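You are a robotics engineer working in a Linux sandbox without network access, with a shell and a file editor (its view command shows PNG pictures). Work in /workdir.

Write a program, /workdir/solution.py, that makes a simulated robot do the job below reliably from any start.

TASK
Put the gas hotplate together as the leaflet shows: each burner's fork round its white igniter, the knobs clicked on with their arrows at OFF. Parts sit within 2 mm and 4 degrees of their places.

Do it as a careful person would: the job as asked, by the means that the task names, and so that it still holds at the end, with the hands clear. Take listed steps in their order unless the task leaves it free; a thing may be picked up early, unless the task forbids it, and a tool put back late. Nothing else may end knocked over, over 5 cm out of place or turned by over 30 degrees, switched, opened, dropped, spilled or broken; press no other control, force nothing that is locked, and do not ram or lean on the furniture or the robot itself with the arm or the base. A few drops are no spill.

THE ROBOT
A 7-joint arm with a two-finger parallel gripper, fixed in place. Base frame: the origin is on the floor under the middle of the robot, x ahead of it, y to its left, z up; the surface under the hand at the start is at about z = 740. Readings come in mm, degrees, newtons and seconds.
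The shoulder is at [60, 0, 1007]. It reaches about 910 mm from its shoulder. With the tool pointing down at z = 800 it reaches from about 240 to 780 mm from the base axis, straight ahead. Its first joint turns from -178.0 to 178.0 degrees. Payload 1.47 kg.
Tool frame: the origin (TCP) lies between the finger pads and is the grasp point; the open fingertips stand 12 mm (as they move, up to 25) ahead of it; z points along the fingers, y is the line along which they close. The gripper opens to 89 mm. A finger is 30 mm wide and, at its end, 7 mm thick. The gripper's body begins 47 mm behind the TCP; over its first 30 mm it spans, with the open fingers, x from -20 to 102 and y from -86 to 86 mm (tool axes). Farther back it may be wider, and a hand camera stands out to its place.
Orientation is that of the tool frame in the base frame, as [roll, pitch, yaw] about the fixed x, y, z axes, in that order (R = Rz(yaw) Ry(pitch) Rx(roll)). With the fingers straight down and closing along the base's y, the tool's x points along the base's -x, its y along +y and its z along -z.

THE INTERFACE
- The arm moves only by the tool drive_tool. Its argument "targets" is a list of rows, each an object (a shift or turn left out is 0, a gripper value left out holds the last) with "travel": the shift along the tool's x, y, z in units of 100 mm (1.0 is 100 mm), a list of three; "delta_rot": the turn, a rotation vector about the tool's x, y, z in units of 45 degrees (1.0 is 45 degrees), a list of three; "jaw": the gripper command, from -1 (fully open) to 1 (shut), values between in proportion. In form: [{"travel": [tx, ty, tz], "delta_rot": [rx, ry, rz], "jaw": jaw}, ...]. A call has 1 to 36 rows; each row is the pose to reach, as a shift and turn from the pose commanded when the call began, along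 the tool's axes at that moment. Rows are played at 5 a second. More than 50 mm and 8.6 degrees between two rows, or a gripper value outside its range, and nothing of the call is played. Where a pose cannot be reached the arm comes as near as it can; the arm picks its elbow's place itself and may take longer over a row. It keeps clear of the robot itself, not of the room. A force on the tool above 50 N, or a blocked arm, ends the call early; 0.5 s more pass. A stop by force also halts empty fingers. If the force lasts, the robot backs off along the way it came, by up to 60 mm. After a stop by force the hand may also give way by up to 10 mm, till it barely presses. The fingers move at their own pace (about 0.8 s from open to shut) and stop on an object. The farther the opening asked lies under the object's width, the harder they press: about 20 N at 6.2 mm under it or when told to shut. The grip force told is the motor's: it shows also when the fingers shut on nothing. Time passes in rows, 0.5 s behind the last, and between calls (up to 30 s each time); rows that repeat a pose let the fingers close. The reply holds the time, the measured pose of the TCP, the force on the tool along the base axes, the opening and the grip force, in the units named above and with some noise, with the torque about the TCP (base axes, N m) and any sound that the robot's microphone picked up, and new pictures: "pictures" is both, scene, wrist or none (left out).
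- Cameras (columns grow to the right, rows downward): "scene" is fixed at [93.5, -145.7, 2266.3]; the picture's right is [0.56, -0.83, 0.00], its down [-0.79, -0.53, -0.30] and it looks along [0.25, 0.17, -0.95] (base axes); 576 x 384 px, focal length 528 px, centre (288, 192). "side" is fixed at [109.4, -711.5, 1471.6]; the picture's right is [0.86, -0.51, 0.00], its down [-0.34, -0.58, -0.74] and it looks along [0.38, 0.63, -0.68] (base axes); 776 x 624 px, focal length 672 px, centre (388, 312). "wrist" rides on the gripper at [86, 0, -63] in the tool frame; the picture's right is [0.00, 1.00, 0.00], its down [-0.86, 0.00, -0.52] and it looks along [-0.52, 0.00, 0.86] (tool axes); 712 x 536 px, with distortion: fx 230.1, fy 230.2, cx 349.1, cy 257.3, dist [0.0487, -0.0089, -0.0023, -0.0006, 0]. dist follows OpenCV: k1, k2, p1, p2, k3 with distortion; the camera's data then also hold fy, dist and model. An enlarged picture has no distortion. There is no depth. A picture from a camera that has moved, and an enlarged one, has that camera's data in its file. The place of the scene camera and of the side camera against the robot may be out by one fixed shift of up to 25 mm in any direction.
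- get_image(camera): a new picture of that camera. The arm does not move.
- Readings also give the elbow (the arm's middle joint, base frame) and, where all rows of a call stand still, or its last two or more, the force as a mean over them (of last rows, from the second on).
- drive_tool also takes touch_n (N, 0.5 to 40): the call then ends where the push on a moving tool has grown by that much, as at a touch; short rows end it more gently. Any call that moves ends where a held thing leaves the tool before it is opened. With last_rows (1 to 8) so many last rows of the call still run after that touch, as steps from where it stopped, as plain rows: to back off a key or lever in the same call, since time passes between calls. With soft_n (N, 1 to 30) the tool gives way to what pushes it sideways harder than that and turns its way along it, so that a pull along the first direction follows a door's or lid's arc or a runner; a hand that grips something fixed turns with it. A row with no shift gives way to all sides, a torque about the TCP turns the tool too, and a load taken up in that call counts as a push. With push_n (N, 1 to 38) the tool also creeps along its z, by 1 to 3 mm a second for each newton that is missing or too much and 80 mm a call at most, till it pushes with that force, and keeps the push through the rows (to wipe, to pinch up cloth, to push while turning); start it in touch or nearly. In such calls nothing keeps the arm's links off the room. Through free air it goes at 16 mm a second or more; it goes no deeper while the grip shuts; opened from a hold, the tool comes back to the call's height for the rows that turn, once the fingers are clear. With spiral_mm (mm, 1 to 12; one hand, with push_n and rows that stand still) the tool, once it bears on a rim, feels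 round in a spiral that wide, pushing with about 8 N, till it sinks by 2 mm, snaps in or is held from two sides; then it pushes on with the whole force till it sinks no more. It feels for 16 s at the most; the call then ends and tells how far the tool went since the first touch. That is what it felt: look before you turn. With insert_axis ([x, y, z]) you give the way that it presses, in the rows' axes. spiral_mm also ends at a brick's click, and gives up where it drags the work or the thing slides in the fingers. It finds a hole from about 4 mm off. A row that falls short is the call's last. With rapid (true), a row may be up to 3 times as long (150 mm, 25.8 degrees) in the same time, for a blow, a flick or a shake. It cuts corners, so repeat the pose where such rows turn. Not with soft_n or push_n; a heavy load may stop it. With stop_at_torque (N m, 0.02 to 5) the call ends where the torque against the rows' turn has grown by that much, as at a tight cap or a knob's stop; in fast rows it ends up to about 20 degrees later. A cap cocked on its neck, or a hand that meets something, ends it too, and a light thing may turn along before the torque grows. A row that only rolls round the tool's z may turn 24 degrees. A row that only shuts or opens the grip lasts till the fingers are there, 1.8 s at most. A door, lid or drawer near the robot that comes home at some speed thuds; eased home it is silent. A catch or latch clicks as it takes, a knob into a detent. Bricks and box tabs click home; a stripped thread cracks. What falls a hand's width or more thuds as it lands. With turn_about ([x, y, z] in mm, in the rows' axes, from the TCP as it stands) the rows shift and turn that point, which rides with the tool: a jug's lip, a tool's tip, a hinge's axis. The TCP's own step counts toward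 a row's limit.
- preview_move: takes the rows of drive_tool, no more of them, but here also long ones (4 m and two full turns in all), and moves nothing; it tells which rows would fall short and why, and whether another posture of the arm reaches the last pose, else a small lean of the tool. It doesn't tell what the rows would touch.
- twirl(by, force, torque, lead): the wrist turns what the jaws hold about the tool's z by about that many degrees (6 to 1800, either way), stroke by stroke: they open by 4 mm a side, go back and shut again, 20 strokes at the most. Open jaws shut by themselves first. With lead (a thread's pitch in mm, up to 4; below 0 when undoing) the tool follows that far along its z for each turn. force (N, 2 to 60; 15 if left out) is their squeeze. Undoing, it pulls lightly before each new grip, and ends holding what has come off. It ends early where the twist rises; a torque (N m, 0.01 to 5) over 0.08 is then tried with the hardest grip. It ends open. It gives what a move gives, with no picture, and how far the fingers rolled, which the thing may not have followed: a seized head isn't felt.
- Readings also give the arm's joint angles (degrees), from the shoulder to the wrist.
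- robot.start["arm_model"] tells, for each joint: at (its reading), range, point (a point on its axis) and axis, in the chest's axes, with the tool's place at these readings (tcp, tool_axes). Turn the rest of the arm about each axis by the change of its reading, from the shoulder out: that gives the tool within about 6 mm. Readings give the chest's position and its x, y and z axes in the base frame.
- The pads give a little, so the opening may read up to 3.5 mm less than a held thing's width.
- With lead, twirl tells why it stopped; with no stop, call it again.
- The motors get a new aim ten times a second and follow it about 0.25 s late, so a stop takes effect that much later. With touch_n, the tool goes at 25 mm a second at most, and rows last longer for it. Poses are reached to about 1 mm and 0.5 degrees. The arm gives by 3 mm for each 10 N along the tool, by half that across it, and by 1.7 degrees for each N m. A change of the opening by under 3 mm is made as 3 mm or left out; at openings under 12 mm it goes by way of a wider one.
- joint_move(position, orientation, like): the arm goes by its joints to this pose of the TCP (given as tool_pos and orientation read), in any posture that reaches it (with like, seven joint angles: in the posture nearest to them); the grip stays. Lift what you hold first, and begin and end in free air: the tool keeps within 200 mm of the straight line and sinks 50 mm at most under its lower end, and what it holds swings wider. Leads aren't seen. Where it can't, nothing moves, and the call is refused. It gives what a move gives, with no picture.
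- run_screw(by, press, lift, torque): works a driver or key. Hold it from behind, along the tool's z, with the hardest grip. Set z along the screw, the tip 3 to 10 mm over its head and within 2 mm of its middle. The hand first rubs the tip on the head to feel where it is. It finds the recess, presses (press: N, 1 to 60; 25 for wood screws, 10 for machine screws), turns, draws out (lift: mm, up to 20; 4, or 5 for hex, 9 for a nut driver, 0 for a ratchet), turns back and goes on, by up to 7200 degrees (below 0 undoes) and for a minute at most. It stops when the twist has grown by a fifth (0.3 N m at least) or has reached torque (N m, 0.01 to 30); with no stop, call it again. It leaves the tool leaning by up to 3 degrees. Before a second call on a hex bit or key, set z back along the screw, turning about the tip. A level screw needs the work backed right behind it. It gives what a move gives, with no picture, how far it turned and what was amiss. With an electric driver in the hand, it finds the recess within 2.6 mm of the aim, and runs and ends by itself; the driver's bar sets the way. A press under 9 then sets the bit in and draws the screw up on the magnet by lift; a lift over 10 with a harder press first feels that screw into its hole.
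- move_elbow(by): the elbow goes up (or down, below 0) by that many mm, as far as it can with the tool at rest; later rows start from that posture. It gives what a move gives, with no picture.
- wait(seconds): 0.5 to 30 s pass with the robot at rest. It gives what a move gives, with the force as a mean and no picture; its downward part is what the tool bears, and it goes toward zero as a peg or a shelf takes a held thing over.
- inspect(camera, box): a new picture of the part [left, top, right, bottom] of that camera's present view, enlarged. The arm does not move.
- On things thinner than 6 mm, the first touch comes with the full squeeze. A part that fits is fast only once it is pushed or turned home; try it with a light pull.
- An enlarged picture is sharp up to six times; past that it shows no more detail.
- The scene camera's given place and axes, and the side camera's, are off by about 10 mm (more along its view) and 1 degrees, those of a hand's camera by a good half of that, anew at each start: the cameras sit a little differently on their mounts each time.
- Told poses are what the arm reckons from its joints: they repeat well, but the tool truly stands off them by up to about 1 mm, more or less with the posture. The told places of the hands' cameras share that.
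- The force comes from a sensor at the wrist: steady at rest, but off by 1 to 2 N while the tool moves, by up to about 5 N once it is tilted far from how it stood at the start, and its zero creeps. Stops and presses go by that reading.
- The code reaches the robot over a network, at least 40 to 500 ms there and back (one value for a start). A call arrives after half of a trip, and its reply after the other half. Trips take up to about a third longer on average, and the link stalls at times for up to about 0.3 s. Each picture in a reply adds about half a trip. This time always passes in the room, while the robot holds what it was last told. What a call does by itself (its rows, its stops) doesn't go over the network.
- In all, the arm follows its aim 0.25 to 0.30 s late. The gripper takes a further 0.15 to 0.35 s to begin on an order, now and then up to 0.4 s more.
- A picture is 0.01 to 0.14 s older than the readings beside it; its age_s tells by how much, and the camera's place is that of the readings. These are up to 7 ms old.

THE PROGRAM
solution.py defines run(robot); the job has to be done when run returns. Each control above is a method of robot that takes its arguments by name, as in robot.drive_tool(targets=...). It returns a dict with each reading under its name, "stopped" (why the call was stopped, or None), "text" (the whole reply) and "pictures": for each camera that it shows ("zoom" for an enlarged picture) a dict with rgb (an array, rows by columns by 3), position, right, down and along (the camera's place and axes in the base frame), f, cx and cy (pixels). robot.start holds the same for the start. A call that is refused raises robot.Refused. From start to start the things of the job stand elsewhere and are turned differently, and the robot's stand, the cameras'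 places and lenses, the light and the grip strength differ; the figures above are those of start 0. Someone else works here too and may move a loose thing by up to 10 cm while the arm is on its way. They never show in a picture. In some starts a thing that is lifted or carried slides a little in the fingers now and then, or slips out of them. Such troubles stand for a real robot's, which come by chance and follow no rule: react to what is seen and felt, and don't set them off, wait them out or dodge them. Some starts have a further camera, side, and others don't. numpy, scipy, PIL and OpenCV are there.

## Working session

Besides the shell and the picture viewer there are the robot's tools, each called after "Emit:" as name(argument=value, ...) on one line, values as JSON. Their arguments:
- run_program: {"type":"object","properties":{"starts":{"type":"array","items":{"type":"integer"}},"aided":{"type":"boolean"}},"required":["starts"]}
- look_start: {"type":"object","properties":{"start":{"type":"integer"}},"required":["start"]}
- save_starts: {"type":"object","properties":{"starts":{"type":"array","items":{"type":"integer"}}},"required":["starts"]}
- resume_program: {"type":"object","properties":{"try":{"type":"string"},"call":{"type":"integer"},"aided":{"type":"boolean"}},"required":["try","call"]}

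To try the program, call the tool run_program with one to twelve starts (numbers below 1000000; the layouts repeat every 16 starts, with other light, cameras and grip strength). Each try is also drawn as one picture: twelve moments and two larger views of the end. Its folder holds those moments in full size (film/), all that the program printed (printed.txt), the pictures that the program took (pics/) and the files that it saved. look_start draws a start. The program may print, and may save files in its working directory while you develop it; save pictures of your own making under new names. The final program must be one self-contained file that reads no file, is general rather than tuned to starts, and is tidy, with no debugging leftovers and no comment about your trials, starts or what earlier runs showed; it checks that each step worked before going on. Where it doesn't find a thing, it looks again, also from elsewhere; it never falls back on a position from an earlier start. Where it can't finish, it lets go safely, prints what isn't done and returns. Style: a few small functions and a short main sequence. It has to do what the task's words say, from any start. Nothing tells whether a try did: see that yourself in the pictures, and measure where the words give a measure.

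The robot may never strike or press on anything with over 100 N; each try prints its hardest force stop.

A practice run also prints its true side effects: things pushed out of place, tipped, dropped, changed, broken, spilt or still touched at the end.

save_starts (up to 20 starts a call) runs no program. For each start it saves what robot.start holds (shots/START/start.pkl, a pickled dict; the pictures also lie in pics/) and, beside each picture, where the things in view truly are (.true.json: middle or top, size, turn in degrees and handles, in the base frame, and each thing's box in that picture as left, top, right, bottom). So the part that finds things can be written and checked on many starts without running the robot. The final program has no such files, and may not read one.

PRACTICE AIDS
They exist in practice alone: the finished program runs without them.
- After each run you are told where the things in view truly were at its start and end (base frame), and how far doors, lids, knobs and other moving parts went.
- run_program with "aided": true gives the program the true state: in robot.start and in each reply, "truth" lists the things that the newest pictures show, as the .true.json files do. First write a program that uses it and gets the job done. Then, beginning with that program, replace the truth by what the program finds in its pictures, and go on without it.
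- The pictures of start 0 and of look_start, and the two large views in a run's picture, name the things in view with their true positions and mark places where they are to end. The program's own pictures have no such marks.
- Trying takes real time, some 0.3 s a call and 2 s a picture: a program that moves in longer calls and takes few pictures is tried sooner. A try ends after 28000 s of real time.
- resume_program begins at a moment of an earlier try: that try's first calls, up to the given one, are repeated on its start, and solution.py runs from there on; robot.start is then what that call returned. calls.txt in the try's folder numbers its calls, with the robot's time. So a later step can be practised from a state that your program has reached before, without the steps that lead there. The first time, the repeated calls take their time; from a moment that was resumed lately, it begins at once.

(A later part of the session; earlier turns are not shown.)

```bash
cd /workdir; cat src/g_hunt.py src/i_main.py
```

```text
# ---------------------------------------------------------------- hunting for a part that may lie anyhow

def colour_layers(job, part, views):
    """For each picture an image of two layers: where the part's colour shows, and where anything can show.

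    The colour counts less on other things that are known to have it."""
    deck = np.mgrid[-120:340:3, -194:116:3, 0:1].reshape(3, -1).T
    deck, depth = apply(job.base, deck), deck_depth(deck[:, :2])
    known = [deck[depth < (-1 if part.colour == "black" else -99)]]
    known += [apply(other.pose, other.points) for other in job.parts
              if other.colour == part.colour and other is not part and not other.lost]
    layers = []
    for view in views:
        colours = cv2.GaussianBlur(view.rgb, (0, 0), 0.7) / np.float32(view.table_colour)
        layer = tints(colours)[part.colour] * (1 - 0.6 * view.covered(np.vstack(known)))
        bare = deck[None, depth > 10][:, ::9]
        if part.colour == "white" and view.shows(bare).sum() > 50:
            blueness = (colours[..., 2] - colours[..., 1]) / (colours[..., 2] + colours[..., 1] + 0.1)
            layer *= ramp(blueness - np.percentile(view.sample(blueness, bare)[view.shows(bare)], 40), 0.012, 0.035)
        layers.append(np.float32(np.dstack([layer, np.ones_like(layer)]) * view.unhidden()[..., None]))
    return layers


def likeness(part, poses, views, layers, scale):
    """For each pose, how well the part's colour fills its outline in the pictures, and ends there all round."""
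    random = np.random.default_rng(0)
    outline = random.permutation(part.shape[part.shape[:, 5, 1] == BOTH])[:48]
    outline = outline[np.argsort(np.arctan2(outline[:, 0, 0], outline[:, 0, 1]))]
    face = apply(poses, random.permutation(part.face_points)[:32])
    total = 0
    for view, layer in zip(views, layers):
        rays = poses[:, :3, 3] - view.camera[:3, 3]
        pixel = np.median(norm(rays, axis=1)) / view.focal
        half = max(scale, 1.3 * pixel)
        layer = cv2.GaussianBlur(layer, (0, 0), 0.5 * half / pixel)
        points, across, _ = view.edges(outline, poses)
        fill, inner, outer = (view.sample(layer, at) for at in (face, points - half * across, points + half * across))
        strength = view.contrast(points, across, 0, half)
        edge = strength / (strength + 40)
        rim = np.sqrt(inner[..., 0] * edge) * np.maximum(outer[..., 1] - outer[..., 0], edge * outer[..., 1])
        all_round = np.prod(rim.reshape(len(poses), 6, -1).mean(axis=2) + 0.1, axis=1) ** (1 / 6) - 0.1
        breadth = np.minimum(abs(np.sum(unit(rays) * poses[:, :3, 2], axis=1)) + part.face / part.radii[1] / 2, 1)
        total = total + (np.sqrt(fill[..., 0].mean(axis=1) * breadth) * np.maximum(all_round, 0)) ** 1.5
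    return total ** (1 / 1.5)


def resting(part, poses, heights, where):
    """Near 1 for poses within a map in which a part neither floats nor sticks in other things."""
    column, row = cells((poses @ part.middle)[:, :3, 3]).T
    depth = depth_in(heights, apply(poses, part.points[::len(part.points) // 90]))
    floats, sticks = np.maximum(-depth.max(axis=1) - 4, 0), np.mean(np.clip(depth - 3, 0, 15), axis=1)
    return where[row, column] / (1 + (floats / 12) ** 2 + (sticks / 3) ** 2)


def first_guesses(part, views, layers, heights, where, random):
    """Poses that bring some point of a part to where its colour shows. Most lie about flat, either way up."""
    spots = np.c_[MAP[where], heights[where]][random.integers(np.count_nonzero(where), size=(600, 600))]
    spots[..., 2] += random.uniform(size=(600, 600)) ** 2 * (part.radii[1] * 1.5 + 20)
    seen = np.sum([view.sample(layer, spots) for view, layer in zip(views, layers)], axis=0).reshape(-1, 2)
    odds = np.float64(seen[:, 0] / (seen[:, 1] + 1)) ** 4 + 1e-12
    count = 16000
    spots = random.choice(spots.reshape(-1, 3), count, p=odds / odds.sum())
    tips = random.choice([0, 0, 0, 180, 180], count) + random.normal(size=count) * random.choice([2, 25, 60], count)
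    poses = np.tile(np.eye(4), (count, 1, 1))
    angles = np.c_[random.uniform(0, 360, count), tips, random.uniform(0, 360, count)]
    poses[:, :3, :3] = Rotation.from_euler("zxz", angles, degrees=True).as_matrix()
    poses[:, :3, 3] = spots - apply(poses, random.choice(part.face_points, (count, 1)))[:, 0]
    return poses


def distinct(part, poses, scores, count):
    """The best of these poses, but few that are alike, or that crowd in one place."""
    order = np.argsort(-scores)
    middles = (poses @ part.middle)[:, :2, 3] / np.sqrt(part.radii[1])
    kinds = np.c_[middles / 2, poses[:, :3, 2] * 0.9].round()
    order = order[np.sort(np.unique(kinds[order], axis=0, return_index=True)[1])[:1000]]
    crowd = np.tril(norm(middles[order] - middles[order, None], axis=-1) < 5).sum(axis=1)
    return order[np.argsort(-scores[order] / (crowd + 6))[:count]]


def hunt(job, part, views, where):
    """The likeliest poses of a part within a map, best first, by random trials that close in."""
    layers, heights = colour_layers(job, part, views), job.heights(2, [part])
    poses = first_guesses(part, views, layers, heights, where, job.random)
    for step, count in ((1, 300), (0.8, 200), (0.6, 120), (0.5, 80), (0.4, 50), (0.3, 30), (0.2, 20), (0.12, 20), (0, 20)):
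        size = step * np.sqrt(part.radii[1])
        scores = likeness(part, poses, views, layers, np.clip(size, 1, 4)) * resting(part, poses, heights, where)
        best = distinct(part, poses, scores, count)
        if step == 0:
            return poses[best], scores[best]
        moves = job.random.normal(size=(4000, 6)) * size * np.r_[1, 1, 1, [70 / part.radii[1]] * 3]
        moves[:, 5] *= job.random.choice([1, 8], 4000)
        moves[:len(best)] = 0
        poses = poses[best][np.arange(4000) % len(best)] @ part.middle @ frames(moves) @ inv(part.middle)


def teeth(part, view, pose):
    """How clearly a flame ring's teeth show where they should; 1 if they face away."""
    facing = unit(view.camera[:3, 3] - pose[:3, 3]) @ pose[:3, 2]
    angle, radius = np.radians(np.arange(0, 360, 0.5)), part.radii[1] - 1
    rim = apply(pose, [np.c_[radius * np.cos(angle), radius * np.sin(angle), 0 * angle + part.face - 3 * (1 - facing)]])
    ripple = abs(np.fft.rfft(np.log(view.colours(rim)[0, :, 0] + 20)))[11:60].max() / 360
    return np.clip(ripple / 0.06, 0.3, 3) if facing > -0.5 else 1


def support(part, views, pose):
    """By how much the edges that the pictures confirm outweigh the others. A flame ring's teeth count as well."""
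    _, _, offsets, weights = map(np.concatenate, zip(*[edge_offsets(part.shape, view, pose, 0.8) for view in views]))
    total = np.sum(weights * (abs(offsets) < 0.4) - 0.3)
    return total * np.mean([teeth(part, view, pose) for view in views]) if part.colour == "brass" else total


def settled(job, part, pose):
    """A measured pose brought to rest: flat, and on the table or the hotplate's top, where it is nearly so."""
    upright = spin(heading(pose)) @ frame(0, 0, 0, 0, 180 * (lean(pose) > 90))
    flat = frame(*(pose @ part.middle)[:3, 3]) @ upright @ inv(part.middle)
    for guess in (flat, pose):
        points = apply(guess, part.points)
        gap = min((points[:, 2].min() - level for level in (job.floor, job.floor + DECK)), key=abs)
        if abs(gap) < 4 and abs(points - apply(pose, part.points)).max() < 2.5:
            return raised(guess, -gap)
    return pose


def identify(job, part, views, where):
    """A part's pose from close pictures, whichever way up and round it lies, and how sure that is."""
    spread = (2.5, 2.5, 2.5, 6, 6, 8 * bool(part.period))
    waist = frame(0, 0, np.mean(part.shape[part.shape[:, 5, 1] == BOTH, :4, 2]))
    flip = waist @ frame(0, 0, 0, 0, 180) @ inv(waist)
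    layers, heights = colour_layers(job, part, views), job.heights(2, [part])

    def rated(guesses):
        poses, qualities = map(np.array, zip(*[fit(part.shape, views, guess, spread, part.middle) for guess in guesses]))
        ratings = qualities * np.sqrt(likeness(part, poses, views, layers, 1) * resting(part, poses, heights, where))
        return poses[ratings.argmax()], ratings.max()

    guesses = hunt(job, part, views, where)[0][:4]
    pose, _ = rated([*guesses, *guesses @ flip, guesses[0] if part.pose is None else part.pose])
    turns = range(0, 360, 20) if part.period == 360 else [0]
    sides = [rated([pose @ side @ spin(turn) for turn in turns]) for side in (np.eye(4), flip)]
    return max(sides, key=lambda found: support(part, views, found[0]) * (1 + 0.1 * found[0][2, 2]))


def likely_spots(job, part, views, where):
    """Three places at which a part may lie, well apart if there are so many."""
    spots = []
    for spot in (hunt(job, part, views, where)[0] @ part.middle)[:, :3, 3]:
        if all(norm(spot - other) > part.radii[1] / 2 + 25 for other in spots):
            spots.append(spot)
    return (spots * 3)[:3]


def spots_to_search(job, part, where):
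    """Places to look at for a lost part: where it was last, round there, then all over the table.

    Each comes with the rating that the best find so far must have to end the search."""
    if part.pose is not None:
        spot = (part.pose @ part.middle)[:3, 3]
        spot[2] += min(depth_in(job.heights(30, [part]), spot) + part.face / 2, 0)
        yield spot, 0.55
        with suppress(Trouble):
            views = look_round(job, np.r_[spot[:2], job.floor + DECK / 2], part.radii[1] + 170, 210)
            yield from zip(likely_spots(job, part, views, where), (0.5, 0.5, 0.45))
    for enough in (0.38, 0.31, 0.24):
        views = look_over_table(job, job.random.uniform(-12, 12))
        yield from zip(likely_spots(job, part, views, where), (0.5, 0.5, enough))


def find_again(job, part):
    """Looks for a lost part and measures it, however it lies."""
    where = cv2.erode(cv2.fillConvexPoly(job.table.copy(), job.hotplate_cells(), 1), np.ones((5, 5))) > 0
    finds, reach = [(None, 0)], part.radii[1]
    for spot, enough in spots_to_search(job, part, where):
        near = where & (norm(MAP - spot[:2], axis=-1) < reach + 50)
        if near.any():
            with suppress(Trouble):
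                finds.append(identify(job, part, look_round(job, spot, reach + 25, 125), near))
        pose, rating = max(finds, key=lambda found: found[1])
        if rating > enough:
            part.pose, part.lost = settled(job, part, pose), False
            return
    part.steps += 10        # so long a search is not worth many repeats
    raise Trouble(f"the {part.name} is not to be seen")


# ---------------------------------------------------------------- the job

MOST_STEPS = 25


def nearest_seat(job, part):
    """The part's seat, turned as nearly like the part as its shape allows."""
    turn = heading(inv(job.seat(part)) @ part.pose)
    return job.seat(part) @ spin(turn - wrap(turn, part.period) if part.period else turn)


def is_within(job, part, shift, turn):
    """Whether a part lies level on its seat, within this shift and turn."""
    error = values_of(inv(nearest_seat(job, part)) @ part.pose)
    return norm(error[:2]) < shift and abs(error[2]) < 2.5 and norm(error[3:5]) < 3 and abs(error[5]) < turn


def is_seated(job, part):
    """A part is held to less than the allowed 2 mm while it is still easy to better."""
    if part.colour == "red":
        return part.clicked and is_within(job, part, 3, 3)
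    grated = any(other.done and other.period == 90 and other.seat[:2] == part.seat[:2] for other in job.parts)
    return is_within(job, part, min(1.15 + 0.15 * part.steps + 0.25 * part.done + grated, 2), 3)


def is_covered(job, part):
    return np.mean(depth_in(job.heights(2, [part]), apply(part.pose, part.face_points)) > 2) > 0.3


def review(job):
    """Looks whether the parts that show on the hotplate are still on their seats."""
    for part in sorted(job.parts, key=lambda part: part.seat[1::-1]):
        if part.done and not is_covered(job, part):
            view, = look_at(job, (part.pose @ part.middle)[:3, 3], extent(part.shape, part.pose, 16), 130, [0])
            try:
                measure_seated(job, part, view)
            except Trouble:
                part.lost = True
            part.done = not part.lost and is_seated(job, part)


def in_the_way(job, part):
    """The later parts that have to come off before a part can be brought on to its seat."""
    if part.lost:
        return []
    later = [other for other in job.parts[job.parts.index(part) + 1:] if other.pose is not None]
    if is_within(job, part, 4, 12) and not is_covered(job, part):
        later = [other for other in later if other.period == 90]
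    return [other for other in later if other.pose[2, 3] > job.floor + DECK / 2
            and norm((other.pose - job.seat(part))[:2, 3]) < other.radii[1] + part.radii[1]]


def put_on(job, part):
    """Takes a part to its seat, or shifts it there if it is nearly there; then measures where it has come to rest."""
    nearly = is_within(job, part, 4, 12)
    if not nearly:
        make_handy(job, part)
    grip, place, _ = plan(job, part, part.pose, nearest_seat(job, part) if nearly else job.seat(part), lifted=not nearly)
    pick_up(job, part, grip, part.width)
    if nearly:
        job.arm.go(place @ inv(job.held), step=1, touch_n=8)
    else:
        carry_to(job, place)
    if part.colour == "red":
        press_home(job)
    let_go(job)
    part.pose = place
    measure_seated(job, part, job.eye.look(extent(part.shape, place, 16)))


def advance(job, part, blocks):
    """One step with a part: finding it, taking it out of the way, turning it upright or putting it on."""
    if job.arm.is_twisted() or part.lost:
        untwist(job)
    if part.period == 360 and part.steps == 1 and not part.lost:
        measure_turn(job, part)
    if part.lost:
        check_hotplate(job)
        find_again(job, part)
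        review(job)
    elif blocks or (lies_badly(job, part) and not is_within(job, part, 4, 12)):
        set_aside(job, part)
    else:
        put_on(job, part)
    part.done = not part.lost and is_seated(job, part)


def assemble(job, parts):
    """Works on the first of these parts that is not on its seat, until there is none."""
    while part := next((part for part in parts if not part.done), None):
        blockers = in_the_way(job, part)
        part = [part, *blockers][-1]
        part.steps, part.done = part.steps + 1, False
        if part.steps > MOST_STEPS:
            raise Trouble(f"the {part.name} could not be put on")
        try:
            advance(job, part, bool(blockers))
            if all(part.done for part in parts):
                review(job)
        except Trouble as trouble:
            print(f"Trying again: {trouble}")
            part.lost, part.done = True, False
            put_down(job)


def survey(job):
    for offset in (0, 12, -12):
        with suppress(Trouble):
            views = look_over_table(job, offset)
            measure_hotplate(job, views)
            return find_parts(job, views)
    raise Trouble("the hotplate was not found")


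def run(robot):
    job = Job(robot)
    try:
        survey(job)
        assemble(job, job.parts[:10])       # the burners are checked before the grates cover them
        assemble(job, job.parts)
        print("The hotplate is put together.")
    except Trouble as trouble:
        print(f"Stopped: {trouble}. Not in place:", ", ".join(part.name for part in job.parts if not part.done))
    with suppress(Trouble):
        put_down(job)
```

```bash
cd /workdir; cat src/a_geometry.py src/b_parts.py src/c_arm.py
```

```text
"""Puts the gas hotplate together, in the order of its leaflet.

The hand camera is calibrated on the hotplate. Each part is then found by its colour, measured by
fitting its known edges, picked up, measured again in the fingers, lowered on to its seat by touch
and checked. Lengths are in mm, angles in degrees; poses are 4 x 4 matrices.
"""
from contextlib import suppress
from dataclasses import dataclass
from functools import cached_property

import cv2
import numpy as np
from numpy.linalg import inv, norm
from scipy.spatial.transform import Rotation

UP = np.array([0.0, 0.0, 1.0])


class Trouble(Exception):
    """A step did not work out."""


# ---------------------------------------------------------------- poses

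def frame(*values):
    """The pose for a shift and a rotation vector: x, y, z, rx, ry, rz (0 where left out)."""
    return frames(np.r_[values, np.zeros(6 - len(values))])


def frames(values):
    """The same as frame, for an array of such rows."""
    poses = np.zeros(values.shape[:-1] + (4, 4))
    poses[..., :3, :3] = Rotation.from_rotvec(values[..., 3:], degrees=True).as_matrix()
    poses[..., :3, 3] = values[..., :3]
    poses[..., 3, 3] = 1
    return poses


def values_of(pose):
    """The inverse of frames."""
    turn = Rotation.from_matrix(pose[..., :3, :3]).as_rotvec(degrees=True)
    return np.concatenate([pose[..., :3, 3], turn], axis=-1)


def spin(angle):
    return frame(0, 0, 0, 0, 0, angle)


def raised(pose, by):
    return frame(0, 0, by) @ pose


def apply(pose, points):
    return np.asarray(points, float) @ np.swapaxes(pose[..., :3, :3], -1, -2) + pose[..., None, :3, 3]


def wrap(angle, period=360):
    return (angle + period / 2) % period - period / 2


def heading(pose):
    """The turn about the vertical, read from the pose's y axis."""
    return np.degrees(np.arctan2(-pose[..., 0, 1], pose[..., 1, 1]))


def lean(pose):
    """The angle by which the pose's z axis is tipped from upright."""
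    return np.degrees(np.arccos(np.clip(pose[..., 2, 2], -1, 1)))


def unit(vectors):
    return vectors / norm(vectors, axis=-1, keepdims=True)


# ---------------------------------------------------------------- the hotplate and its parts
# A shape is a list of edge samples. Each holds four corners of the solid's cross-section (the one
# that stands out most, as seen from the camera, makes the edge), the edge's direction, its shade
# (1 where the solid is brighter than what lies beside it, -1 where darker, 0 if unknown) and the
# side from which it is seen.

TOP, BOTH, BOTTOM = 1, 0, -1


def samples(points, along, section, side, shade):
    out = np.cross(along, UP)
    corners = [points + way * out + z * UP for way, z in (section * 4)[:4]]
    return np.stack(corners + [along, np.tile((shade, side, 0), (len(along), 1))], axis=1)


def circle(section, side=BOTH, shade=0, hole=False, at=(0, 0)):
    """The outline of a turned solid, or of a hole in one; section lists (radius, height)."""
    count = int(np.clip(section[0][0] * 3.1, 31, 101))
    angle = np.arange(count) * 2 * np.pi / count
    way = -1 if hole else 1
    along = way * np.c_[-np.sin(angle), np.cos(angle), 0 * angle]
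    return samples(np.r_[at, 0.0], along, [(way * r, z) for r, z in section], side, shade)


def line(start, end, section, side, shade, step):
    """A straight edge with the solid on its left; section lists (way to the right, height)."""
    start, end = np.r_[start, 0.0], np.r_[end, 0.0]
    count = max(2, int(norm(end - start) / step))
    points = start + np.outer((np.arange(count) + 0.5) / count, end - start)
    return samples(points, np.tile(unit(end - start), (count, 1)), section, side, shade)


def bar(start, end, half, low, high, shade, step):
    """Both long edges of a level bar."""
    return np.vstack([line(a, b, [(half, low), (half, high)], BOTH, shade, step) for a, b in ((start, end), (end, start))])


def drip_ring(outer, inner):
    return np.vstack([circle([(outer, 0), (outer, 14)]), circle([(outer - 2, 14)], TOP, 1, hole=True),
                      circle([(inner + 1.2, 0), (inner, 7.5)], hole=True), circle([(inner + 2, 6.5)], TOP)])


def burner_body(flange, dot, top):
    prongs = [bar((x, -flange - 1), (x, -flange - 11.5), 2.5, 14, 17.8, 1, 1) for x in (-6.4, 6.4)]
    tips = [line((x - 2, -flange - 12.1), (x + 2, -flange - 12.1), [(0, 14), (0, 17.8)], BOTH, 1, 1) for x in (-6.4, 6.4)]
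    upper = [circle([(dot, top)], TOP, -1), circle([(flange, 17.8)], TOP)]
    lower = [circle([(flange - 2, 14)], BOTTOM), circle([(14, 1), (14, 13)], BOTTOM), circle([(9.4, 0)], BOTTOM, hole=True)]
    return np.vstack([circle([(flange - 2, 14), (flange, 16), (flange, 17.8)])] + upper + lower + prongs + tips)


def flame_ring(outer, inner, top, bore):
    return np.vstack([circle([(outer, 0), (outer, top)]), circle([(bore, 0), (inner, top)], hole=True),
                      circle([(outer, top)], TOP), circle([(inner, top)], TOP, hole=True),
                      circle([(outer, 0)], BOTTOM), circle([(bore, 0)], BOTTOM, hole=True)])


def cap(outer, boss, inner=None):
    edges = [circle([(outer, 6), (outer, 12), (outer - 2, 14)], BOTH, -1), circle([(outer - 2, 14)], TOP, 1),
             circle([(boss, 0)], BOTTOM), circle([(boss + 1, 0), (boss + 1, 6)], BOTTOM)]
    if inner:
        edges.append(circle([(inner, 0), (inner, 14)], hole=True))
    return np.vstack(edges)


def grate(half):
    edges = []
    for x, y in ((1, 0), (0, 1), (-1, 0), (0, -1)):
        out, side = np.array([x, y]), np.array([-y, x])
        edges.append(bar(half * out - (half - 6) * side, half * out + (half - 6) * side, 3.3, 25.3, 31.5, -1, 7))
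        edges.append(bar(32 * out, (half - 5) * out, 3.4, 58.3, 66, -1, 5))
        edges.append(circle([(4, 0), (4, 12)], BOTTOM, -1, at=half * (out + side))[::4])
    return np.vstack(edges)


def knob():
    arrow = [(0, 14.3), (-4.5, 5.5), (-1.9, 5.5), (-1.9, -2.8), (1.9, -2.8), (1.9, 5.5), (4.5, 5.5)]
    edges = [line(a, b, [(0, 27.1)], TOP, 1, 1) for a, b in zip(arrow, arrow[1:] + arrow[:1])]
    edges += [bar((0, -15), (0, 15), 5.7, 15, 25.8, 0, 3), bar((-4, 0), (4, 0), 16.4, 15, 25.8, 0, 2)]
    return np.vstack(edges + [circle([(17.9, 0), (17.9, 12), (15.9, 14)]), circle([(3.5, 0)], BOTTOM, 1, hole=True)])


@dataclass(eq=False)
class Part:
    """A part, in its own frame: the origin is the middle of its underside."""
    name: str
    shape: np.ndarray
    colour: str
    radii: tuple        # inner and outer radius of the face that shows this colour
    face: float         # that face's height
    hold: tuple         # where the fingertips go; they close along y
    width: float        # the opening when it is held there
    waist: tuple        # a place (x, y, z) that can be gripped whichever way up it lies, and the opening there
    seat: tuple         # its place on the hotplate
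    entry: float        # it may meet the hotplate from this far over its seat
    period: int = 0     # the least turn that leaves it the same; 0 for a round part
    gap: float = 0      # the fingers stop it this far over its seat
    release: float = 7  # the fingers open by this much to let it go
    pose: np.ndarray = None
    lost: bool = False
    clicked: bool = False
    done: bool = False
    steps: int = 0      # how often it has been looked for or handled

    def depth(self, points):
        """How far points (x, y) lie inside the face that shows the part's colour."""
        inner, outer = self.radii
        radius = norm(points, np.inf if self.period == 90 else 2, axis=-1)
        return np.minimum(outer - radius, radius - inner if inner else outer)

    @cached_property
    def face_points(self):
        grid = np.mgrid[-99.5:100:3, -99.5:100:3].reshape(2, -1).T
        return np.insert(grid[self.depth(grid) > 1], 2, self.face, axis=1)

    @cached_property
    def middle(self):
        return frame(0, 0, self.points[:, 2].max() / 2)

    @cached_property
    def points(self):
        """Points all over the part."""
        return np.unique(np.vstack([self.shape[:, :4].reshape(-1, 3), self.face_points]).round(), axis=0)


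# The hotplate's frame: the origin is on its top, under the large burner; y points away from the knobs.
DECK = 60
OUTLINE = [(-120, -194), (340, -194), (340, 116), (-120, 116)]
LARGE, SMALL = (0, 0), (235, 0)
PLATES = [(LARGE, 62), (SMALL, 40)]
IGNITERS = [(0, -57), (235, -35)]
STEMS = [(-50, -151), (50, -151), (235, -151)]
SOCKETS = [(x + i * half, j * half) for x, half in ((0, 97), (235, 78)) for i in (-1, 1) for j in (-1, 1)]
PLATE_EDGES = np.vstack([circle([(r - 0.2, 0), (r - 0.2, 3.8), (r - 1.4, 5)], shade=-1, at=at) for at, r in PLATES])
FITTING_EDGES = np.vstack([circle([(11, 0), (11, 6)], at=at) for at in SOCKETS]
                          + [circle([(8, 6)], at=at) for at in SOCKETS]
                          + [circle([(12, 0), (12, 3)], at=at) for at in STEMS])


def leaflet_parts():
    """The loose parts, in the order in which the leaflet puts them on."""
    return [
        Part("large drip ring", drip_ring(89, 62.4), "white", (63, 89), 9,
             (0, 87.4, 4), 3, (0, 74.8, 4, 28), (*LARGE, 0), 38),
        Part("small drip ring", drip_ring(67.3, 40.8), "white", (41, 67), 9,
             (0, 65.4, 4), 3.5, (0, 52.6, 4, 29), (*SMALL, 0), 38),
        Part("large burner body", burner_body(50, 4.9, 31), "white", (0, 50), 18,
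             (0, 0, 19.5), 18, (0, 0, 3, 27), (*LARGE, 5.5), 19, 360),
        Part("small burner body", burner_body(28, 12.5, 28.7), "white", (0, 28), 18,
             (0, 0, 19.5), 33, (0, 0, 3, 27), (*SMALL, 5.5), 19, 360),
        Part("inner flame crown", flame_ring(15.8, 10.6, 21, 10.4), "brass", (9.5, 16), 21,
             (0, 0, 6), 31, (0, 0, 10, 31), (*LARGE, 25.5), 12),
        Part("large flame ring", flame_ring(48.6, 37.3, 17, 39.5), "brass", (36.3, 48), 17,
             (0, 41.3, 3), 14, (0, 41.3, 7, 15), (*LARGE, 25.5), 22, gap=5),
        Part("small flame ring", flame_ring(26.9, 18.2, 17, 18), "brass", (17, 26.5), 17,
             (0, 0, 4), 53, (0, 0, 8, 53), (*SMALL, 25.5), 12),
        Part("inner burner disc", cap(18, 7.8), "black", (0, 18), 12,
             (0, 0, 4), 36, (0, 0, 8, 36), (*LARGE, 40.5), 7),
        Part("black ring cap", cap(50.8, 37, 35), "black", (35, 50), 12,
             (0, 41.2, 7), 19, (0, 41.2, 8, 20), (*LARGE, 36.5), 19, release=4),
        Part("small burner disc", cap(29, 15.2), "black", (0, 29), 12,
             (0, 0, 4), 58, (0, 0, 8, 58), (*SMALL, 36.5), 7),
        Part("large grate", grate(97), "black", (94, 100), 29,
             (42, 0, 50.5), 7, (42, 0, 59, 7), (*LARGE, 0), 16, 90),
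        Part("small grate", grate(78), "black", (75, 81), 29,
             (43, 0, 52.5), 7, (42, 0, 59, 7), (*SMALL, 0), 16, 90),
    ] + [Part("red gas knob", knob(), "red", (0, 18), 14,
              (0, 0, 14.5), 12, (0, 0, 7, 36), (*at, 3), 14, 360) for at in STEMS]


TILTS = np.array([0, 12, 20, 26, 32, 38, 44])


def grips(part):
    """The tool's poses on a part's hold: by turn about the part, by side of the camera, by tilt (camera up)."""
    turns = [90] if part.colour == "red" else range(0, 360, 90 if part.period == 90 else 10)
    deeper = np.minimum(TILTS / 4, part.hold[2] - 3) * (part.hold[1] > 0)
    tilted = [frame(-max(15 - tilt / 2, 5), 0, depth, 0, tilt) @ frame(15, 0, -tip_depth(part.width))
              for tilt, depth in zip(TILTS, deeper)]
    return np.array([[spin(turn) @ frame(*part.hold, 0, 0, side) @ frame(0, 0, 0, 180) @ tilted for side in (180, 0)]
                     for turn in turns])


def waist_grips(part, aside, bite):
    """The tool's poses on a part's waist, from every side; the fingertips go so far aside of it and beyond it."""
    *place, width = part.waist
    pitched = np.array([frame(0, 0, 0, 0, pitch) for pitch in range(0, 360, 10)]) @ frame(aside, 0, bite - tip_depth(width))
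    return np.vstack([spin(turn) @ frame(*place, 0, 0, side) @ pitched
                      for turn in range(0, 360, 90 if part.period == 90 else 15) for side in (180, 0)])


# ---------------------------------------------------------------- the arm

SHOULDER = np.array([60.0, 0.0, 1007.0])
WIDEST = 89


def tip_depth(width):
    """How far the fingertips stand ahead of the TCP: they swing on links of 55 mm."""
    return np.sqrt(55 ** 2 - (width / 2 - 8.9) ** 2) - 29.5


def hand_boxes(width):
    """The fingers and the gripper's body as boxes (least corner, greatest corner) in the tool frame."""
    gap, tip = width / 2, tip_depth(width)
    finger = np.array([[(-15, gap, tip - 39), (15, gap + 7, tip)],
                       [(-8, gap, tip - 39), (8, gap + 13, tip - 11)],
                       [(-17, gap, tip - 55), (17, gap + 28, tip - 36)],
                       [(-17, gap, -95), (17, min(gap + 65, 86), tip - 55)]])
    return np.vstack([finger, np.sort(finger * (1, -1, 1), axis=1), [[(-20, -50, -170), (20, 50, -47)]]])


def hand_points(width):
    """Points all over the hand, with its camera and the wrist."""
    mounts = [[(68, -20, -95), (108, 20, -42)], [(-60, -17, -130), (-20, 17, -75)], [(-48, -48, -290), (48, 48, -130)]]
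    grids = [np.meshgrid(*map(np.linspace, low, high, np.minimum((high - low) // 10 + 2, 5).astype(int)))
             for low, high in np.vstack([hand_boxes(width), mounts])]
    return np.vstack([np.reshape(grid, (3, -1)).T for grid in grids])


def bearing(pose):
    """The direction from the shoulder to a pose."""
    return np.degrees(np.arctan2(pose[..., 1, 3], pose[..., 0, 3] - SHOULDER[0]))


def wrist_roll(tool):
    """0 where the camera is on the hand's far side. The last joint cannot pass 180."""
    return wrap(heading(tool) + 180 - bearing(tool))


def hand_pose(point, roll=0, tilt=0):
    """The tool pointing down at a point, at this wrist roll, then tilted with its camera up."""
    at = frame(*point)
    return at @ spin(bearing(at) + roll) @ frame(0, 0, 0, 180) @ frame(0, 0, 0, 0, tilt)


def between(start, goal, step):
    """Poses from the start to a goal that is turned little against it."""
    change = values_of(inv(start) @ goal)
    count = int(max(norm(change[:3]) / step, norm(change[3:]) / 7.5)) + 1
    return list(start @ frames(np.outer(np.arange(1, count + 1) / count, change)))


def wrist_of(tool):
    """Where the middle of the wrist is, counted from the shoulder."""
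    along = tool[..., :3, 2]
    flange = tool[..., :3, 3] - 247 * along - SHOULDER
    return flange - 76 * unit(flange - along * np.sum(flange * along, axis=-1, keepdims=True))


def strain(tool):
    """What tool poses cost the arm: near full stretch, at the end of the roll, or with a straight wrist."""
    wrist, roll = wrist_of(tool), abs(wrist_roll(tool))
    reach = norm(wrist, axis=-1)
    droop = np.arccos(np.clip((reach ** 2 + 352 ** 2 - 298 ** 2) / (2 * 352 * reach), -1, 1))[..., None]
    forearm = unit(wrist) * np.cos(droop) - unit(UP - unit(wrist) * unit(wrist)[..., 2:]) * np.sin(droop)
    bend = np.degrees(np.arccos(np.clip(np.sum(forearm * tool[..., :3, 2], axis=-1), -1, 1)))
    excess = np.maximum([reach - 600, reach - 635, 200 - reach, roll - 125, 30 - bend, 135 - lean(tool) - 0.42 * roll], 0)
    return 0.5 * excess[0] + 20 * excess[1] + excess[2] + 0.05 * excess[3] ** 2 + 2 * excess[4] + 5 * excess[5]


class Arm:
    """Drives the tool through poses given in the base frame."""

    def __init__(self, robot):
        self.robot, self.heard = robot, ""
        self.note(robot.start)
        self.aim = self.pose

    def command(self, control, **arguments):
        try:
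            self.note(control(**arguments))
        except self.robot.Refused as refusal:
            raise Trouble(f"the robot refused a move: {refusal}") from refusal

    def note(self, reply):
        self.reply = reply
        self.heard += reply.get("heard", "")
        self.width = reply["width"]
        self.pose = frame(*reply["tool_pos"])
        self.pose[:3, :3] = Rotation.from_euler("xyz", reply["orientation"], degrees=True).as_matrix()

    def play(self, poses, opening=None, **options):
        """One call, one row a pose. Tells whether it ran to its end."""
        steps = values_of(inv(self.aim) @ np.array(poses))
        rows = [{"travel": (step[:3] / 100).tolist(), "delta_rot": (step[3:] / 45).tolist()} for step in steps]
        if opening is not None:
            rows = [dict(row, jaw=float(np.clip(1 - 2 * opening / WIDEST, -1, 1))) for row in rows]
        self.command(self.robot.drive_tool, targets=rows, **options)
        complete = not self.reply["stopped"] and not any(key.startswith("out of reach") for key in self.reply)
        self.aim = poses[-1] @ frames(values_of(inv(poses[-1]) @ self.pose) / 4) if complete else self.pose
        return complete

    def path(self, goal, step):
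        """Poses on the straight line to the goal, turning the way that the last joint allows."""
        start, joint = self.aim, self.reply["joint angles"][6]
        roll = wrap(wrist_roll(start) + joint) - joint
        turn = wrist_roll(goal) - roll + wrap(bearing(goal) - bearing(start))
        if abs(wrap(turn)) < 15:
            turn = wrap(turn)
        rest = values_of(inv(start) @ spin(-turn) @ goal)[3:]
        shift = goal[:3, 3] - start[:3, 3]
        count = int(max(norm(shift) / step, (abs(turn) + norm(rest)) / 7.5)) + 1
        poses = []
        for share in np.arange(1, count + 1) / count:
            poses.append(spin(share * turn) @ start @ frame(0, 0, 0, *share * rest))
            poses[-1][:3, 3] = start[:3, 3] + share * shift
        return poses

    def follow(self, poses, opening=None, **options):
        return all(self.play(poses[k:k + 36], opening, **options) for k in range(0, len(poses), 36))

    def go(self, goal, opening=None, step=40, **options):
        return self.follow(between(self.aim, goal, step), opening, **options)

    def insist(self, complete):
        if not complete:
            raise Trouble(f"the arm did not get to its goal: {self.reply['stopped'] or 'out of reach'}")

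    def is_twisted(self):
        """Whether the arm has drifted from its plain posture: elbow up, wrist bent down."""
        _, _, upper_arm, _, forearm, wrist, _ = self.reply["joint angles"]
        return max(abs(upper_arm), abs(forearm)) > 50 or wrist < 10

    def untwist(self, goal):
        orientation = Rotation.from_matrix(goal[:3, :3]).as_euler("xyz", degrees=True)
        self.command(self.robot.joint_move, position=goal[:3, 3].tolist(), orientation=orientation.tolist(),
                     like=[float(bearing(goal)), -20, 0, 115, 0, 85, 0])
        self.aim = self.pose

    def raise_elbow(self):
        with suppress(Trouble):
            self.command(self.robot.move_elbow, by=150)

    def set_fingers(self, opening):
        self.play([self.aim] * 3, opening)
```

```bash
cd /workdir; cat src/f_job.py src/h_handle.py
```

```text
# ---------------------------------------------------------------- moving about

TABLE = 740
CLEARANCE = 16
SAG = 0.13      # a load may droop by this share of its distance from the fingers


def depth_in(heights, points):
    """How deep points lie under a map of heights."""
    column, row = np.moveaxis(cells(points), -1, 0)
    return heights[row, column] - points[..., 2]


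class Job:
    """What is known of the hotplate, its parts and the table, and what the hand holds."""

    def __init__(self, robot):
        self.arm = Arm(robot)
        self.eye = Eye(robot, self.arm)
        self.parts = leaflet_parts()
        self.base = None        # the hotplate's pose
        self.floor = TABLE
        self.table = self.leaflet = np.zeros(MAP.shape[:2])
        self.load = None        # the part in the fingers
        self.held = None        # its pose in the tool frame
        self.random = np.random.default_rng(0)

    def seat(self, part):
        return self.base @ frame(*part.seat)

    def on_table(self, points):
        column, row = np.moveaxis(cells(points), -1, 0)
        return self.table[row, column].all()

    def hotplate_cells(self):
        return cells(apply(self.base, np.c_[OUTLINE, np.zeros(4)]))

    def heights(self, margin, leave_out=()):
        """A map of how high things stand within a margin of each place."""
        if self.base is None:
            return np.full(MAP.shape[:2], TABLE + DECK + 100.0)
        heights = np.full(MAP.shape[:2], self.floor, np.float32)
        cv2.fillConvexPoly(heights, self.hotplate_cells(), self.floor + DECK)
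        fittings = [(*at, top) for places, top in ((IGNITERS, 37), ([LARGE, SMALL] + STEMS, 18), (SOCKETS, 6)) for at in places]
        points = np.vstack([apply(self.base, fittings)] + [apply(part.pose, part.points) for part in self.parts
                                                           if part.pose is not None and part not in leave_out])
        np.maximum.at(heights, tuple(cells(points).T[::-1]), points[:, 2])
        round_patch = cv2.getStructuringElement(cv2.MORPH_ELLIPSE, (2 * (margin // CELL) + 1,) * 2)
        return np.maximum(cv2.dilate(heights, round_patch), self.floor + self.leaflet)


def travel(job, goal, opening=None):
    """Takes the hand, with what it holds, up, over everything on the way and within reach, and down to the goal."""
    arm = job.arm
    points = hand_points(max(arm.width, opening or 0))
    if job.load:
        load = apply(job.held, job.load.points)
        points = np.vstack([points, load + SAG * norm(load[:, :2], axis=1, keepdims=True) * UP])
    path = np.array([arm.aim] + arm.path(goal, 28))
    apart = abs(np.subtract.outer(np.arange(len(path)), np.arange(len(path))))
    wrists = wrist_of(raised(path, 50))
    inward = np.max(1.2 * (norm(wrists, axis=1) - 625) - 12 * apart, axis=1).clip(0, 12 * apart[[0, -1]].min(axis=0))
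    path[:, :2, 3] -= inward[:, None] * unit(wrists[:, :2])
    needs = np.maximum(depth_in(job.heights(24, [job.load]), apply(path, points)).max(axis=1) + CLEARANCE, 0)
    lifts = np.max(needs - 25 * np.maximum(apart - 1, 0), axis=1)
    path = [raised(pose, lift) for pose, lift in zip(path, lifts)]
    arm.insist(arm.follow(between(arm.aim, path[0], 25) + path + between(path[-1], goal, 25) + [goal] * 2, opening))


def untwist(job):
    """Goes up into free air, and there back to the arm's plain posture."""
    angle = np.radians(bearing(job.arm.aim))
    rest = SHOULDER + (420 * np.cos(angle), 420 * np.sin(angle), 60)
    travel(job, frame(*rest - job.arm.aim[:3, 3]) @ job.arm.aim)
    job.arm.untwist(hand_pose(rest))


# ---------------------------------------------------------------- handling the parts

PLAY = 10        # the fingers open this much wider than a part
EMPTY = 0.7      # under this opening they hold nothing


def clash(job, tools, width, leave_out):
    """How much the open hand, at these poses, runs into other things or comes near them."""
    spots = apply(tools, hand_points(width + PLAY))
    return sum(weight * np.clip(depth_in(job.heights(margin, leave_out), spots) + 2, 0, 10).sum(axis=-1)
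               for margin, weight in ((4, 1), (12, 0.1)))


def grip_costs(job, part, tools, width, leave_out):
    """How awkward tool poses are for taking or leaving a part. Each mishap adds some chance to the choice."""
    costs = strain(tools) + strain(raised(tools, 70)) + clash(job, tools, width, leave_out) + 0.03 * abs(wrist_roll(tools))
    return costs + job.random.uniform(0, 2 * max(part.steps - 3, 0), costs.shape)


def plan(job, part, start, end, lifted=True):
    """The grip that suits the arm best at both ends of a move, the part's pose at the end, and the cost.

    Knobs, and parts that are held off their middle, are lifted only with the fingers about upright."""
    options = grips(part)
    stack = [other for other in job.parts if other.done and other.seat[:2] == part.seat[:2]]
    taking = grip_costs(job, part, start @ options, part.width, [part])
    putting = grip_costs(job, part, end @ options, part.width, stack + [part])
    total = taking[:, None] + putting + 0.7 * TILTS
    if lifted and (any(part.hold[:2]) or part.colour == "red"):
        total += TILTS ** 2 / (2 if part.period == 90 else 6)
    if part.period == 360 or not lifted:
        total[~np.eye(len(taking), dtype=bool)] = np.inf
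    first, last, side, tilt = np.unravel_index(total.argmin(), total.shape)
    grip, end_grip = options[[first, last], side, tilt]
    return grip, end @ end_grip @ inv(grip), total.min()


def drawn_back(tool, by):
    """A tool pose moved upward in the plane of the pads."""
    return frame(*by * unit(UP - tool[:3, 1] * tool[2, 1])) @ tool


def pick_up(job, part, grip, width):
    arm, turn = job.arm, 3 * bool(part.period)
    travel(job, drawn_back(part.pose @ grip, 60), width + PLAY)
    measure(job, part, (3, 3, 0.5, 0, 0, turn), (12, 12, 0.5, 0, 0, 3 * turn))
    tool = part.pose @ grip
    if not (arm.go(drawn_back(tool, 24), step=20) and arm.go(tool, step=3, touch_n=5)):
        if norm((arm.pose - tool)[:3, 3]) > 2.5:
            raise Trouble(f"the fingers met something on their way to the {part.name}")
        arm.go(raised(arm.aim, 1.5))
    arm.set_fingers(0)
    if not max(width - 4.5, EMPTY) < arm.width < width + 4:
        raise Trouble(f"the fingers did not close on the {part.name}")
    job.load, job.held, arm.heard = part, inv(arm.pose) @ part.pose, ""


def lift_clear(job):
    """Lifts a wide load, watching how it sags, until all of it hangs free."""
    heights = job.heights(6, [job.load])
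    for _ in range(4):
        job.arm.insist(job.arm.go(raised(job.arm.aim, 45), step=10))
        measure_load(job)
        if depth_in(heights, apply(job.arm.pose @ job.held, job.load.points)).max() < -8:
            return


def let_go(job):
    """Opens the fingers and draws them clear: upward, or backward from a part that will topple towards them."""
    arm = job.arm
    opening, clear = max(arm.width + (job.load.release if job.load else 7), 14), drawn_back(arm.aim, 60)
    if job.load:
        job.load.pose = arm.pose @ job.held
        if lean(job.load.pose) > 30 and arm.width > EMPTY and job.load.period != 90:
            opening, clear = arm.width + 20, arm.aim @ frame(0, 0, -80)
    job.load = None
    arm.set_fingers(opening)
    arm.follow(between(arm.aim, clear, 12) + [clear] * 2)


def headroom(job, tools):
    """By how much the hand, drawn back or not, and the forearm, which lies low behind a level hand, clear all things."""
    hand = hand_points(WIDEST)
    hand = depth_in(job.heights(20, [job.load]), apply(tools, np.vstack([hand, hand[-125:] - 80 * UP])))
    forearm = SHOULDER + wrist_of(tools)[:, None] * np.linspace(1, 0.5, 6)[:, None] - 60 * UP
    return -np.hstack([hand, depth_in(job.heights(110, [job.load]), forearm)]).max(axis=1)


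def free_place(job):
    """The tool's pose for leaving the load on a free spot of the table, as nearly upright as the hand allows."""
    part, count = job.load, 6000
    room = cv2.distanceTransform(np.uint8(job.table & (job.heights(0, [part]) < job.floor + 1)), cv2.DIST_L2, 3) * CELL
    odds = np.minimum(np.float64(room), part.radii[1] + 50).ravel() ** 4
    spots = job.random.choice(len(odds), count, p=odds / odds.sum())
    middles = np.insert(MAP.reshape(-1, 2)[spots], 2, job.floor, axis=1)
    rolls, tilts = job.random.uniform((-130, -20), (130, 85), (count, 2)).T
    tools = np.array(list(map(hand_pose, middles, rolls, tilts)))
    tools[:, :3, 3] += middles - (tools @ job.held @ part.middle)[:, :3, 3]
    load = apply(tools @ job.held, part.points[::5])
    lifts = np.maximum(depth_in(job.heights(6, [part]), load).max(axis=1), 2 - headroom(job, tools))
    tools[:, 2, 3] += lifts
    drops = load[..., 2].min(axis=1) + lifts - job.floor
    cramp = np.maximum(part.radii[1] + 70 - room.ravel()[spots], 0)
    leans = lean(tools @ job.held)
    costs = leans + 3 * np.maximum(leans - 68, 0) + drops + cramp / 2
    return tools[np.argmin(costs + strain(tools) + strain(raised(tools, 120)))]


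def put_down(job):
    """Puts what is still in the fingers on the table, and lets go."""
    arm = job.arm
    if job.load and arm.width > EMPTY:
        way = 200
        with suppress(Trouble):
            travel(job, raised(free_place(job), 100))
            arm.raise_elbow()
            arm.insist(arm.go(raised(arm.aim, CLEARANCE - 100), step=12))
            way = CLEARANCE + 2
        if arm.width > EMPTY:
            arm.go(raised(arm.aim, -way), step=3, touch_n=4)
    let_go(job)


def turning_grip(job, part):
    """The grip on a part's waist from which the hand can best turn it upright."""
    width, tilts = part.waist[3], np.radians(range(-20, 66, 5))
    choices = []
    for aside, bite in ((-8, 2), (0, 3), (8, 2), (-7, 5), (0, 6), (7, 5), (0, 9)):
        options = waist_grips(part, aside, bite)
        lowest = apply(part.pose @ options, hand_points(width + PLAY))[..., 2].min(axis=1)
        options = options[(lean(part.pose @ options) > 120) & (lowest > job.floor + 0.5)]
        inside = apply(inv(options), part.points)
        fouling = sum(np.all((inside > low) & (inside < high), axis=-1).sum(axis=1) for low, high in hand_boxes(width + PLAY / 2))
        upright = np.clip(options[:, 2, :3] @ [np.sin(tilts), 0 * tilts, -np.cos(tilts)], -1, 1).max(axis=1)
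        costs = grip_costs(job, part, part.pose @ options, width, [part]) + 10 * fouling + np.degrees(np.arccos(upright))
        choices += zip(costs - 2 * bite, options)
    if not choices:
        raise Trouble(f"the {part.name} offers no hold")
    return min(choices, key=lambda choice: choice[0])[1]


def lies_badly(job, part):
    """Whether a part lies so that its usual hold cannot well be taken."""
    return lean(part.pose) > 50 or (part.radii[1] < 60 and clash(job, part.pose @ grips(part), part.width, [part]).min() > 100)


def set_aside(job, part):
    """Takes a part, however it lies, and lays it on the table with its top up, or nearer to that."""
    if lies_badly(job, part):
        pick_up(job, part, turning_grip(job, part), part.waist[3])
    else:
        pick_up(job, part, plan(job, part, part.pose, job.seat(part))[0], part.width)
    if part.radii[1] > 60:
        lift_clear(job)
    put_down(job)
    part.lost = True


def handy_place(job, part):
    """A place to which the part can slide freely, and from which it is easily taken to its seat."""
    heights, outline = job.heights(14, [part]), part.points * (1, 1, 0)
    shifts = [(0, 0)] + [way * np.array([np.cos(angle), np.sin(angle)]) for way in (40, 80, 120, 160, 200)
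                         for angle in np.radians(bearing(part.pose) + 180 + np.array([-40, -20, 0, 20, 40]))]
    places = []
    for shift in shifts:
        swept = apply(np.array([frame(*share * np.array(shift)) for share in np.linspace(0.2, 1, 6)]) @ part.pose, outline)
        if not any(shift) or (depth_in(heights, swept).max() < 4 and job.on_table(swept)):
            places += [frame(*shift) @ part.pose @ spin(turn) for turn in ((0, 90) if part.colour == "red" else (0,))]
    return min(places, key=lambda place: plan(job, part, place, job.seat(part))[2] + 0.1 * norm(place[:2, 3] - part.pose[:2, 3]))


def make_handy(job, part):
    """Slides a part nearer, or turns it, if the arm cannot well take it to its seat as it lies on the table."""
    if part.pose[2, 3] > job.floor + 4 or lean(part.pose) > 4 or plan(job, part, part.pose, job.seat(part))[2] < 50:
        return
    place = handy_place(job, part)
    if not np.allclose(place, part.pose):
        grip, place, _ = plan(job, part, part.pose, place, lifted=False)
        pick_up(job, part, grip, part.width)
        job.arm.follow(job.arm.path(raised(place, 1) @ inv(job.held), 10))
        let_go(job)
        measure(job, part, (4, 4, 0.5, 0, 0, 4 * bool(part.period)))


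def landing(job, place, share=1):
    """The load's pose as it first meets its place: a grate may hang askew, and then lands on its far feet."""
    if job.load.period != 90:
        return place
    pose, side = job.arm.pose @ job.held, np.round(unit(pinch(job)[:2, 3]))
    sag = np.degrees(np.arcsin(pose[2, :2] @ side))
    feet = frame(*-side * (job.load.radii[1] + 1), 4)
    return place @ feet @ frame(0, 0, 0, *share * sag * np.cross([*side, 0], UP)) @ inv(feet)


def swing_level(job, place):
    """Sets a hanging grate's far feet into their sockets, then lowers its near side while it turns in the fingers."""
    arm, shares = job.arm, np.linspace(1, 0, 16)
    poses = np.array([landing(job, place, share) for share in shares])
    spots = (poses @ pinch(job))[:, :3, 3]
    tool = poses[0] @ inv(job.held)
    arm.go(raised(tool, -2), step=2, touch_n=3)
    slack = np.clip(arm.aim[2, 3] - tool[2, 3], 0, 3)
    tools = np.array([frame(*spot - spots[0] + share * slack * UP) @ tool for spot, share in zip(spots, shares)])
    arm.follow(tools, touch_n=18)
    reached = norm(tools[:, :3, 3] - arm.pose[:3, 3], axis=1).argmin()
    job.held = inv(tools[reached]) @ poses[reached]


def offset_from(job, place):
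    """How far the load is beside a place, and how far over it."""
    shift = (inv(place) @ job.arm.pose @ job.held)[:3, 3]
    return norm(shift[:2]), shift[2] - job.load.gap


def lower_on_to(job, place):
    """Lowers the load from over its place, by touch. Tells whether it has come to bear there."""
    arm = job.arm
    arm.insist(arm.go(raised(landing(job, place), job.load.entry + 2) @ inv(job.held), step=10))
    if lean(landing(job, place)) > 2.5:
        swing_level(job, place)
        if lean(landing(job, place)) > 5:
            return False
    touched = not arm.go(raised(place, -4) @ inv(job.held), step=2, touch_n=4) and "asked" in (arm.reply["stopped"] or "")
    if touched and offset_from(job, place)[1] > 4:
        arm.play([arm.aim] * 2, push_n=6, spiral_mm=3, insert_axis=(-UP @ arm.aim[:3, :3]).tolist())
    if arm.width < EMPTY:
        raise Trouble(f"the {job.load.name} slipped out")
    return max(offset_from(job, place)) < 4 or "snap" in arm.heard


def carry_to(job, place):
    part, part.clicked = job.load, False
    for attempt in range(3):
        if part.radii[1] > 60 and (attempt == 0 or part.period == 90):
            lift_clear(job)
        travel(job, raised(landing(job, place), part.entry + 16) @ inv(job.held))
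        measure_load(job)
        if lower_on_to(job, place):
            return
    raise Trouble(f"the {part.name} does not go on to its seat")


def press_home(job):
    arm = job.arm
    for force in (30, 40):
        arm.go(raised(arm.aim, -24), step=2, touch_n=force)
        job.load.clicked |= "snap" in arm.heard
        if job.load.clicked:
            return
    raise Trouble("the knob does not click on")
```

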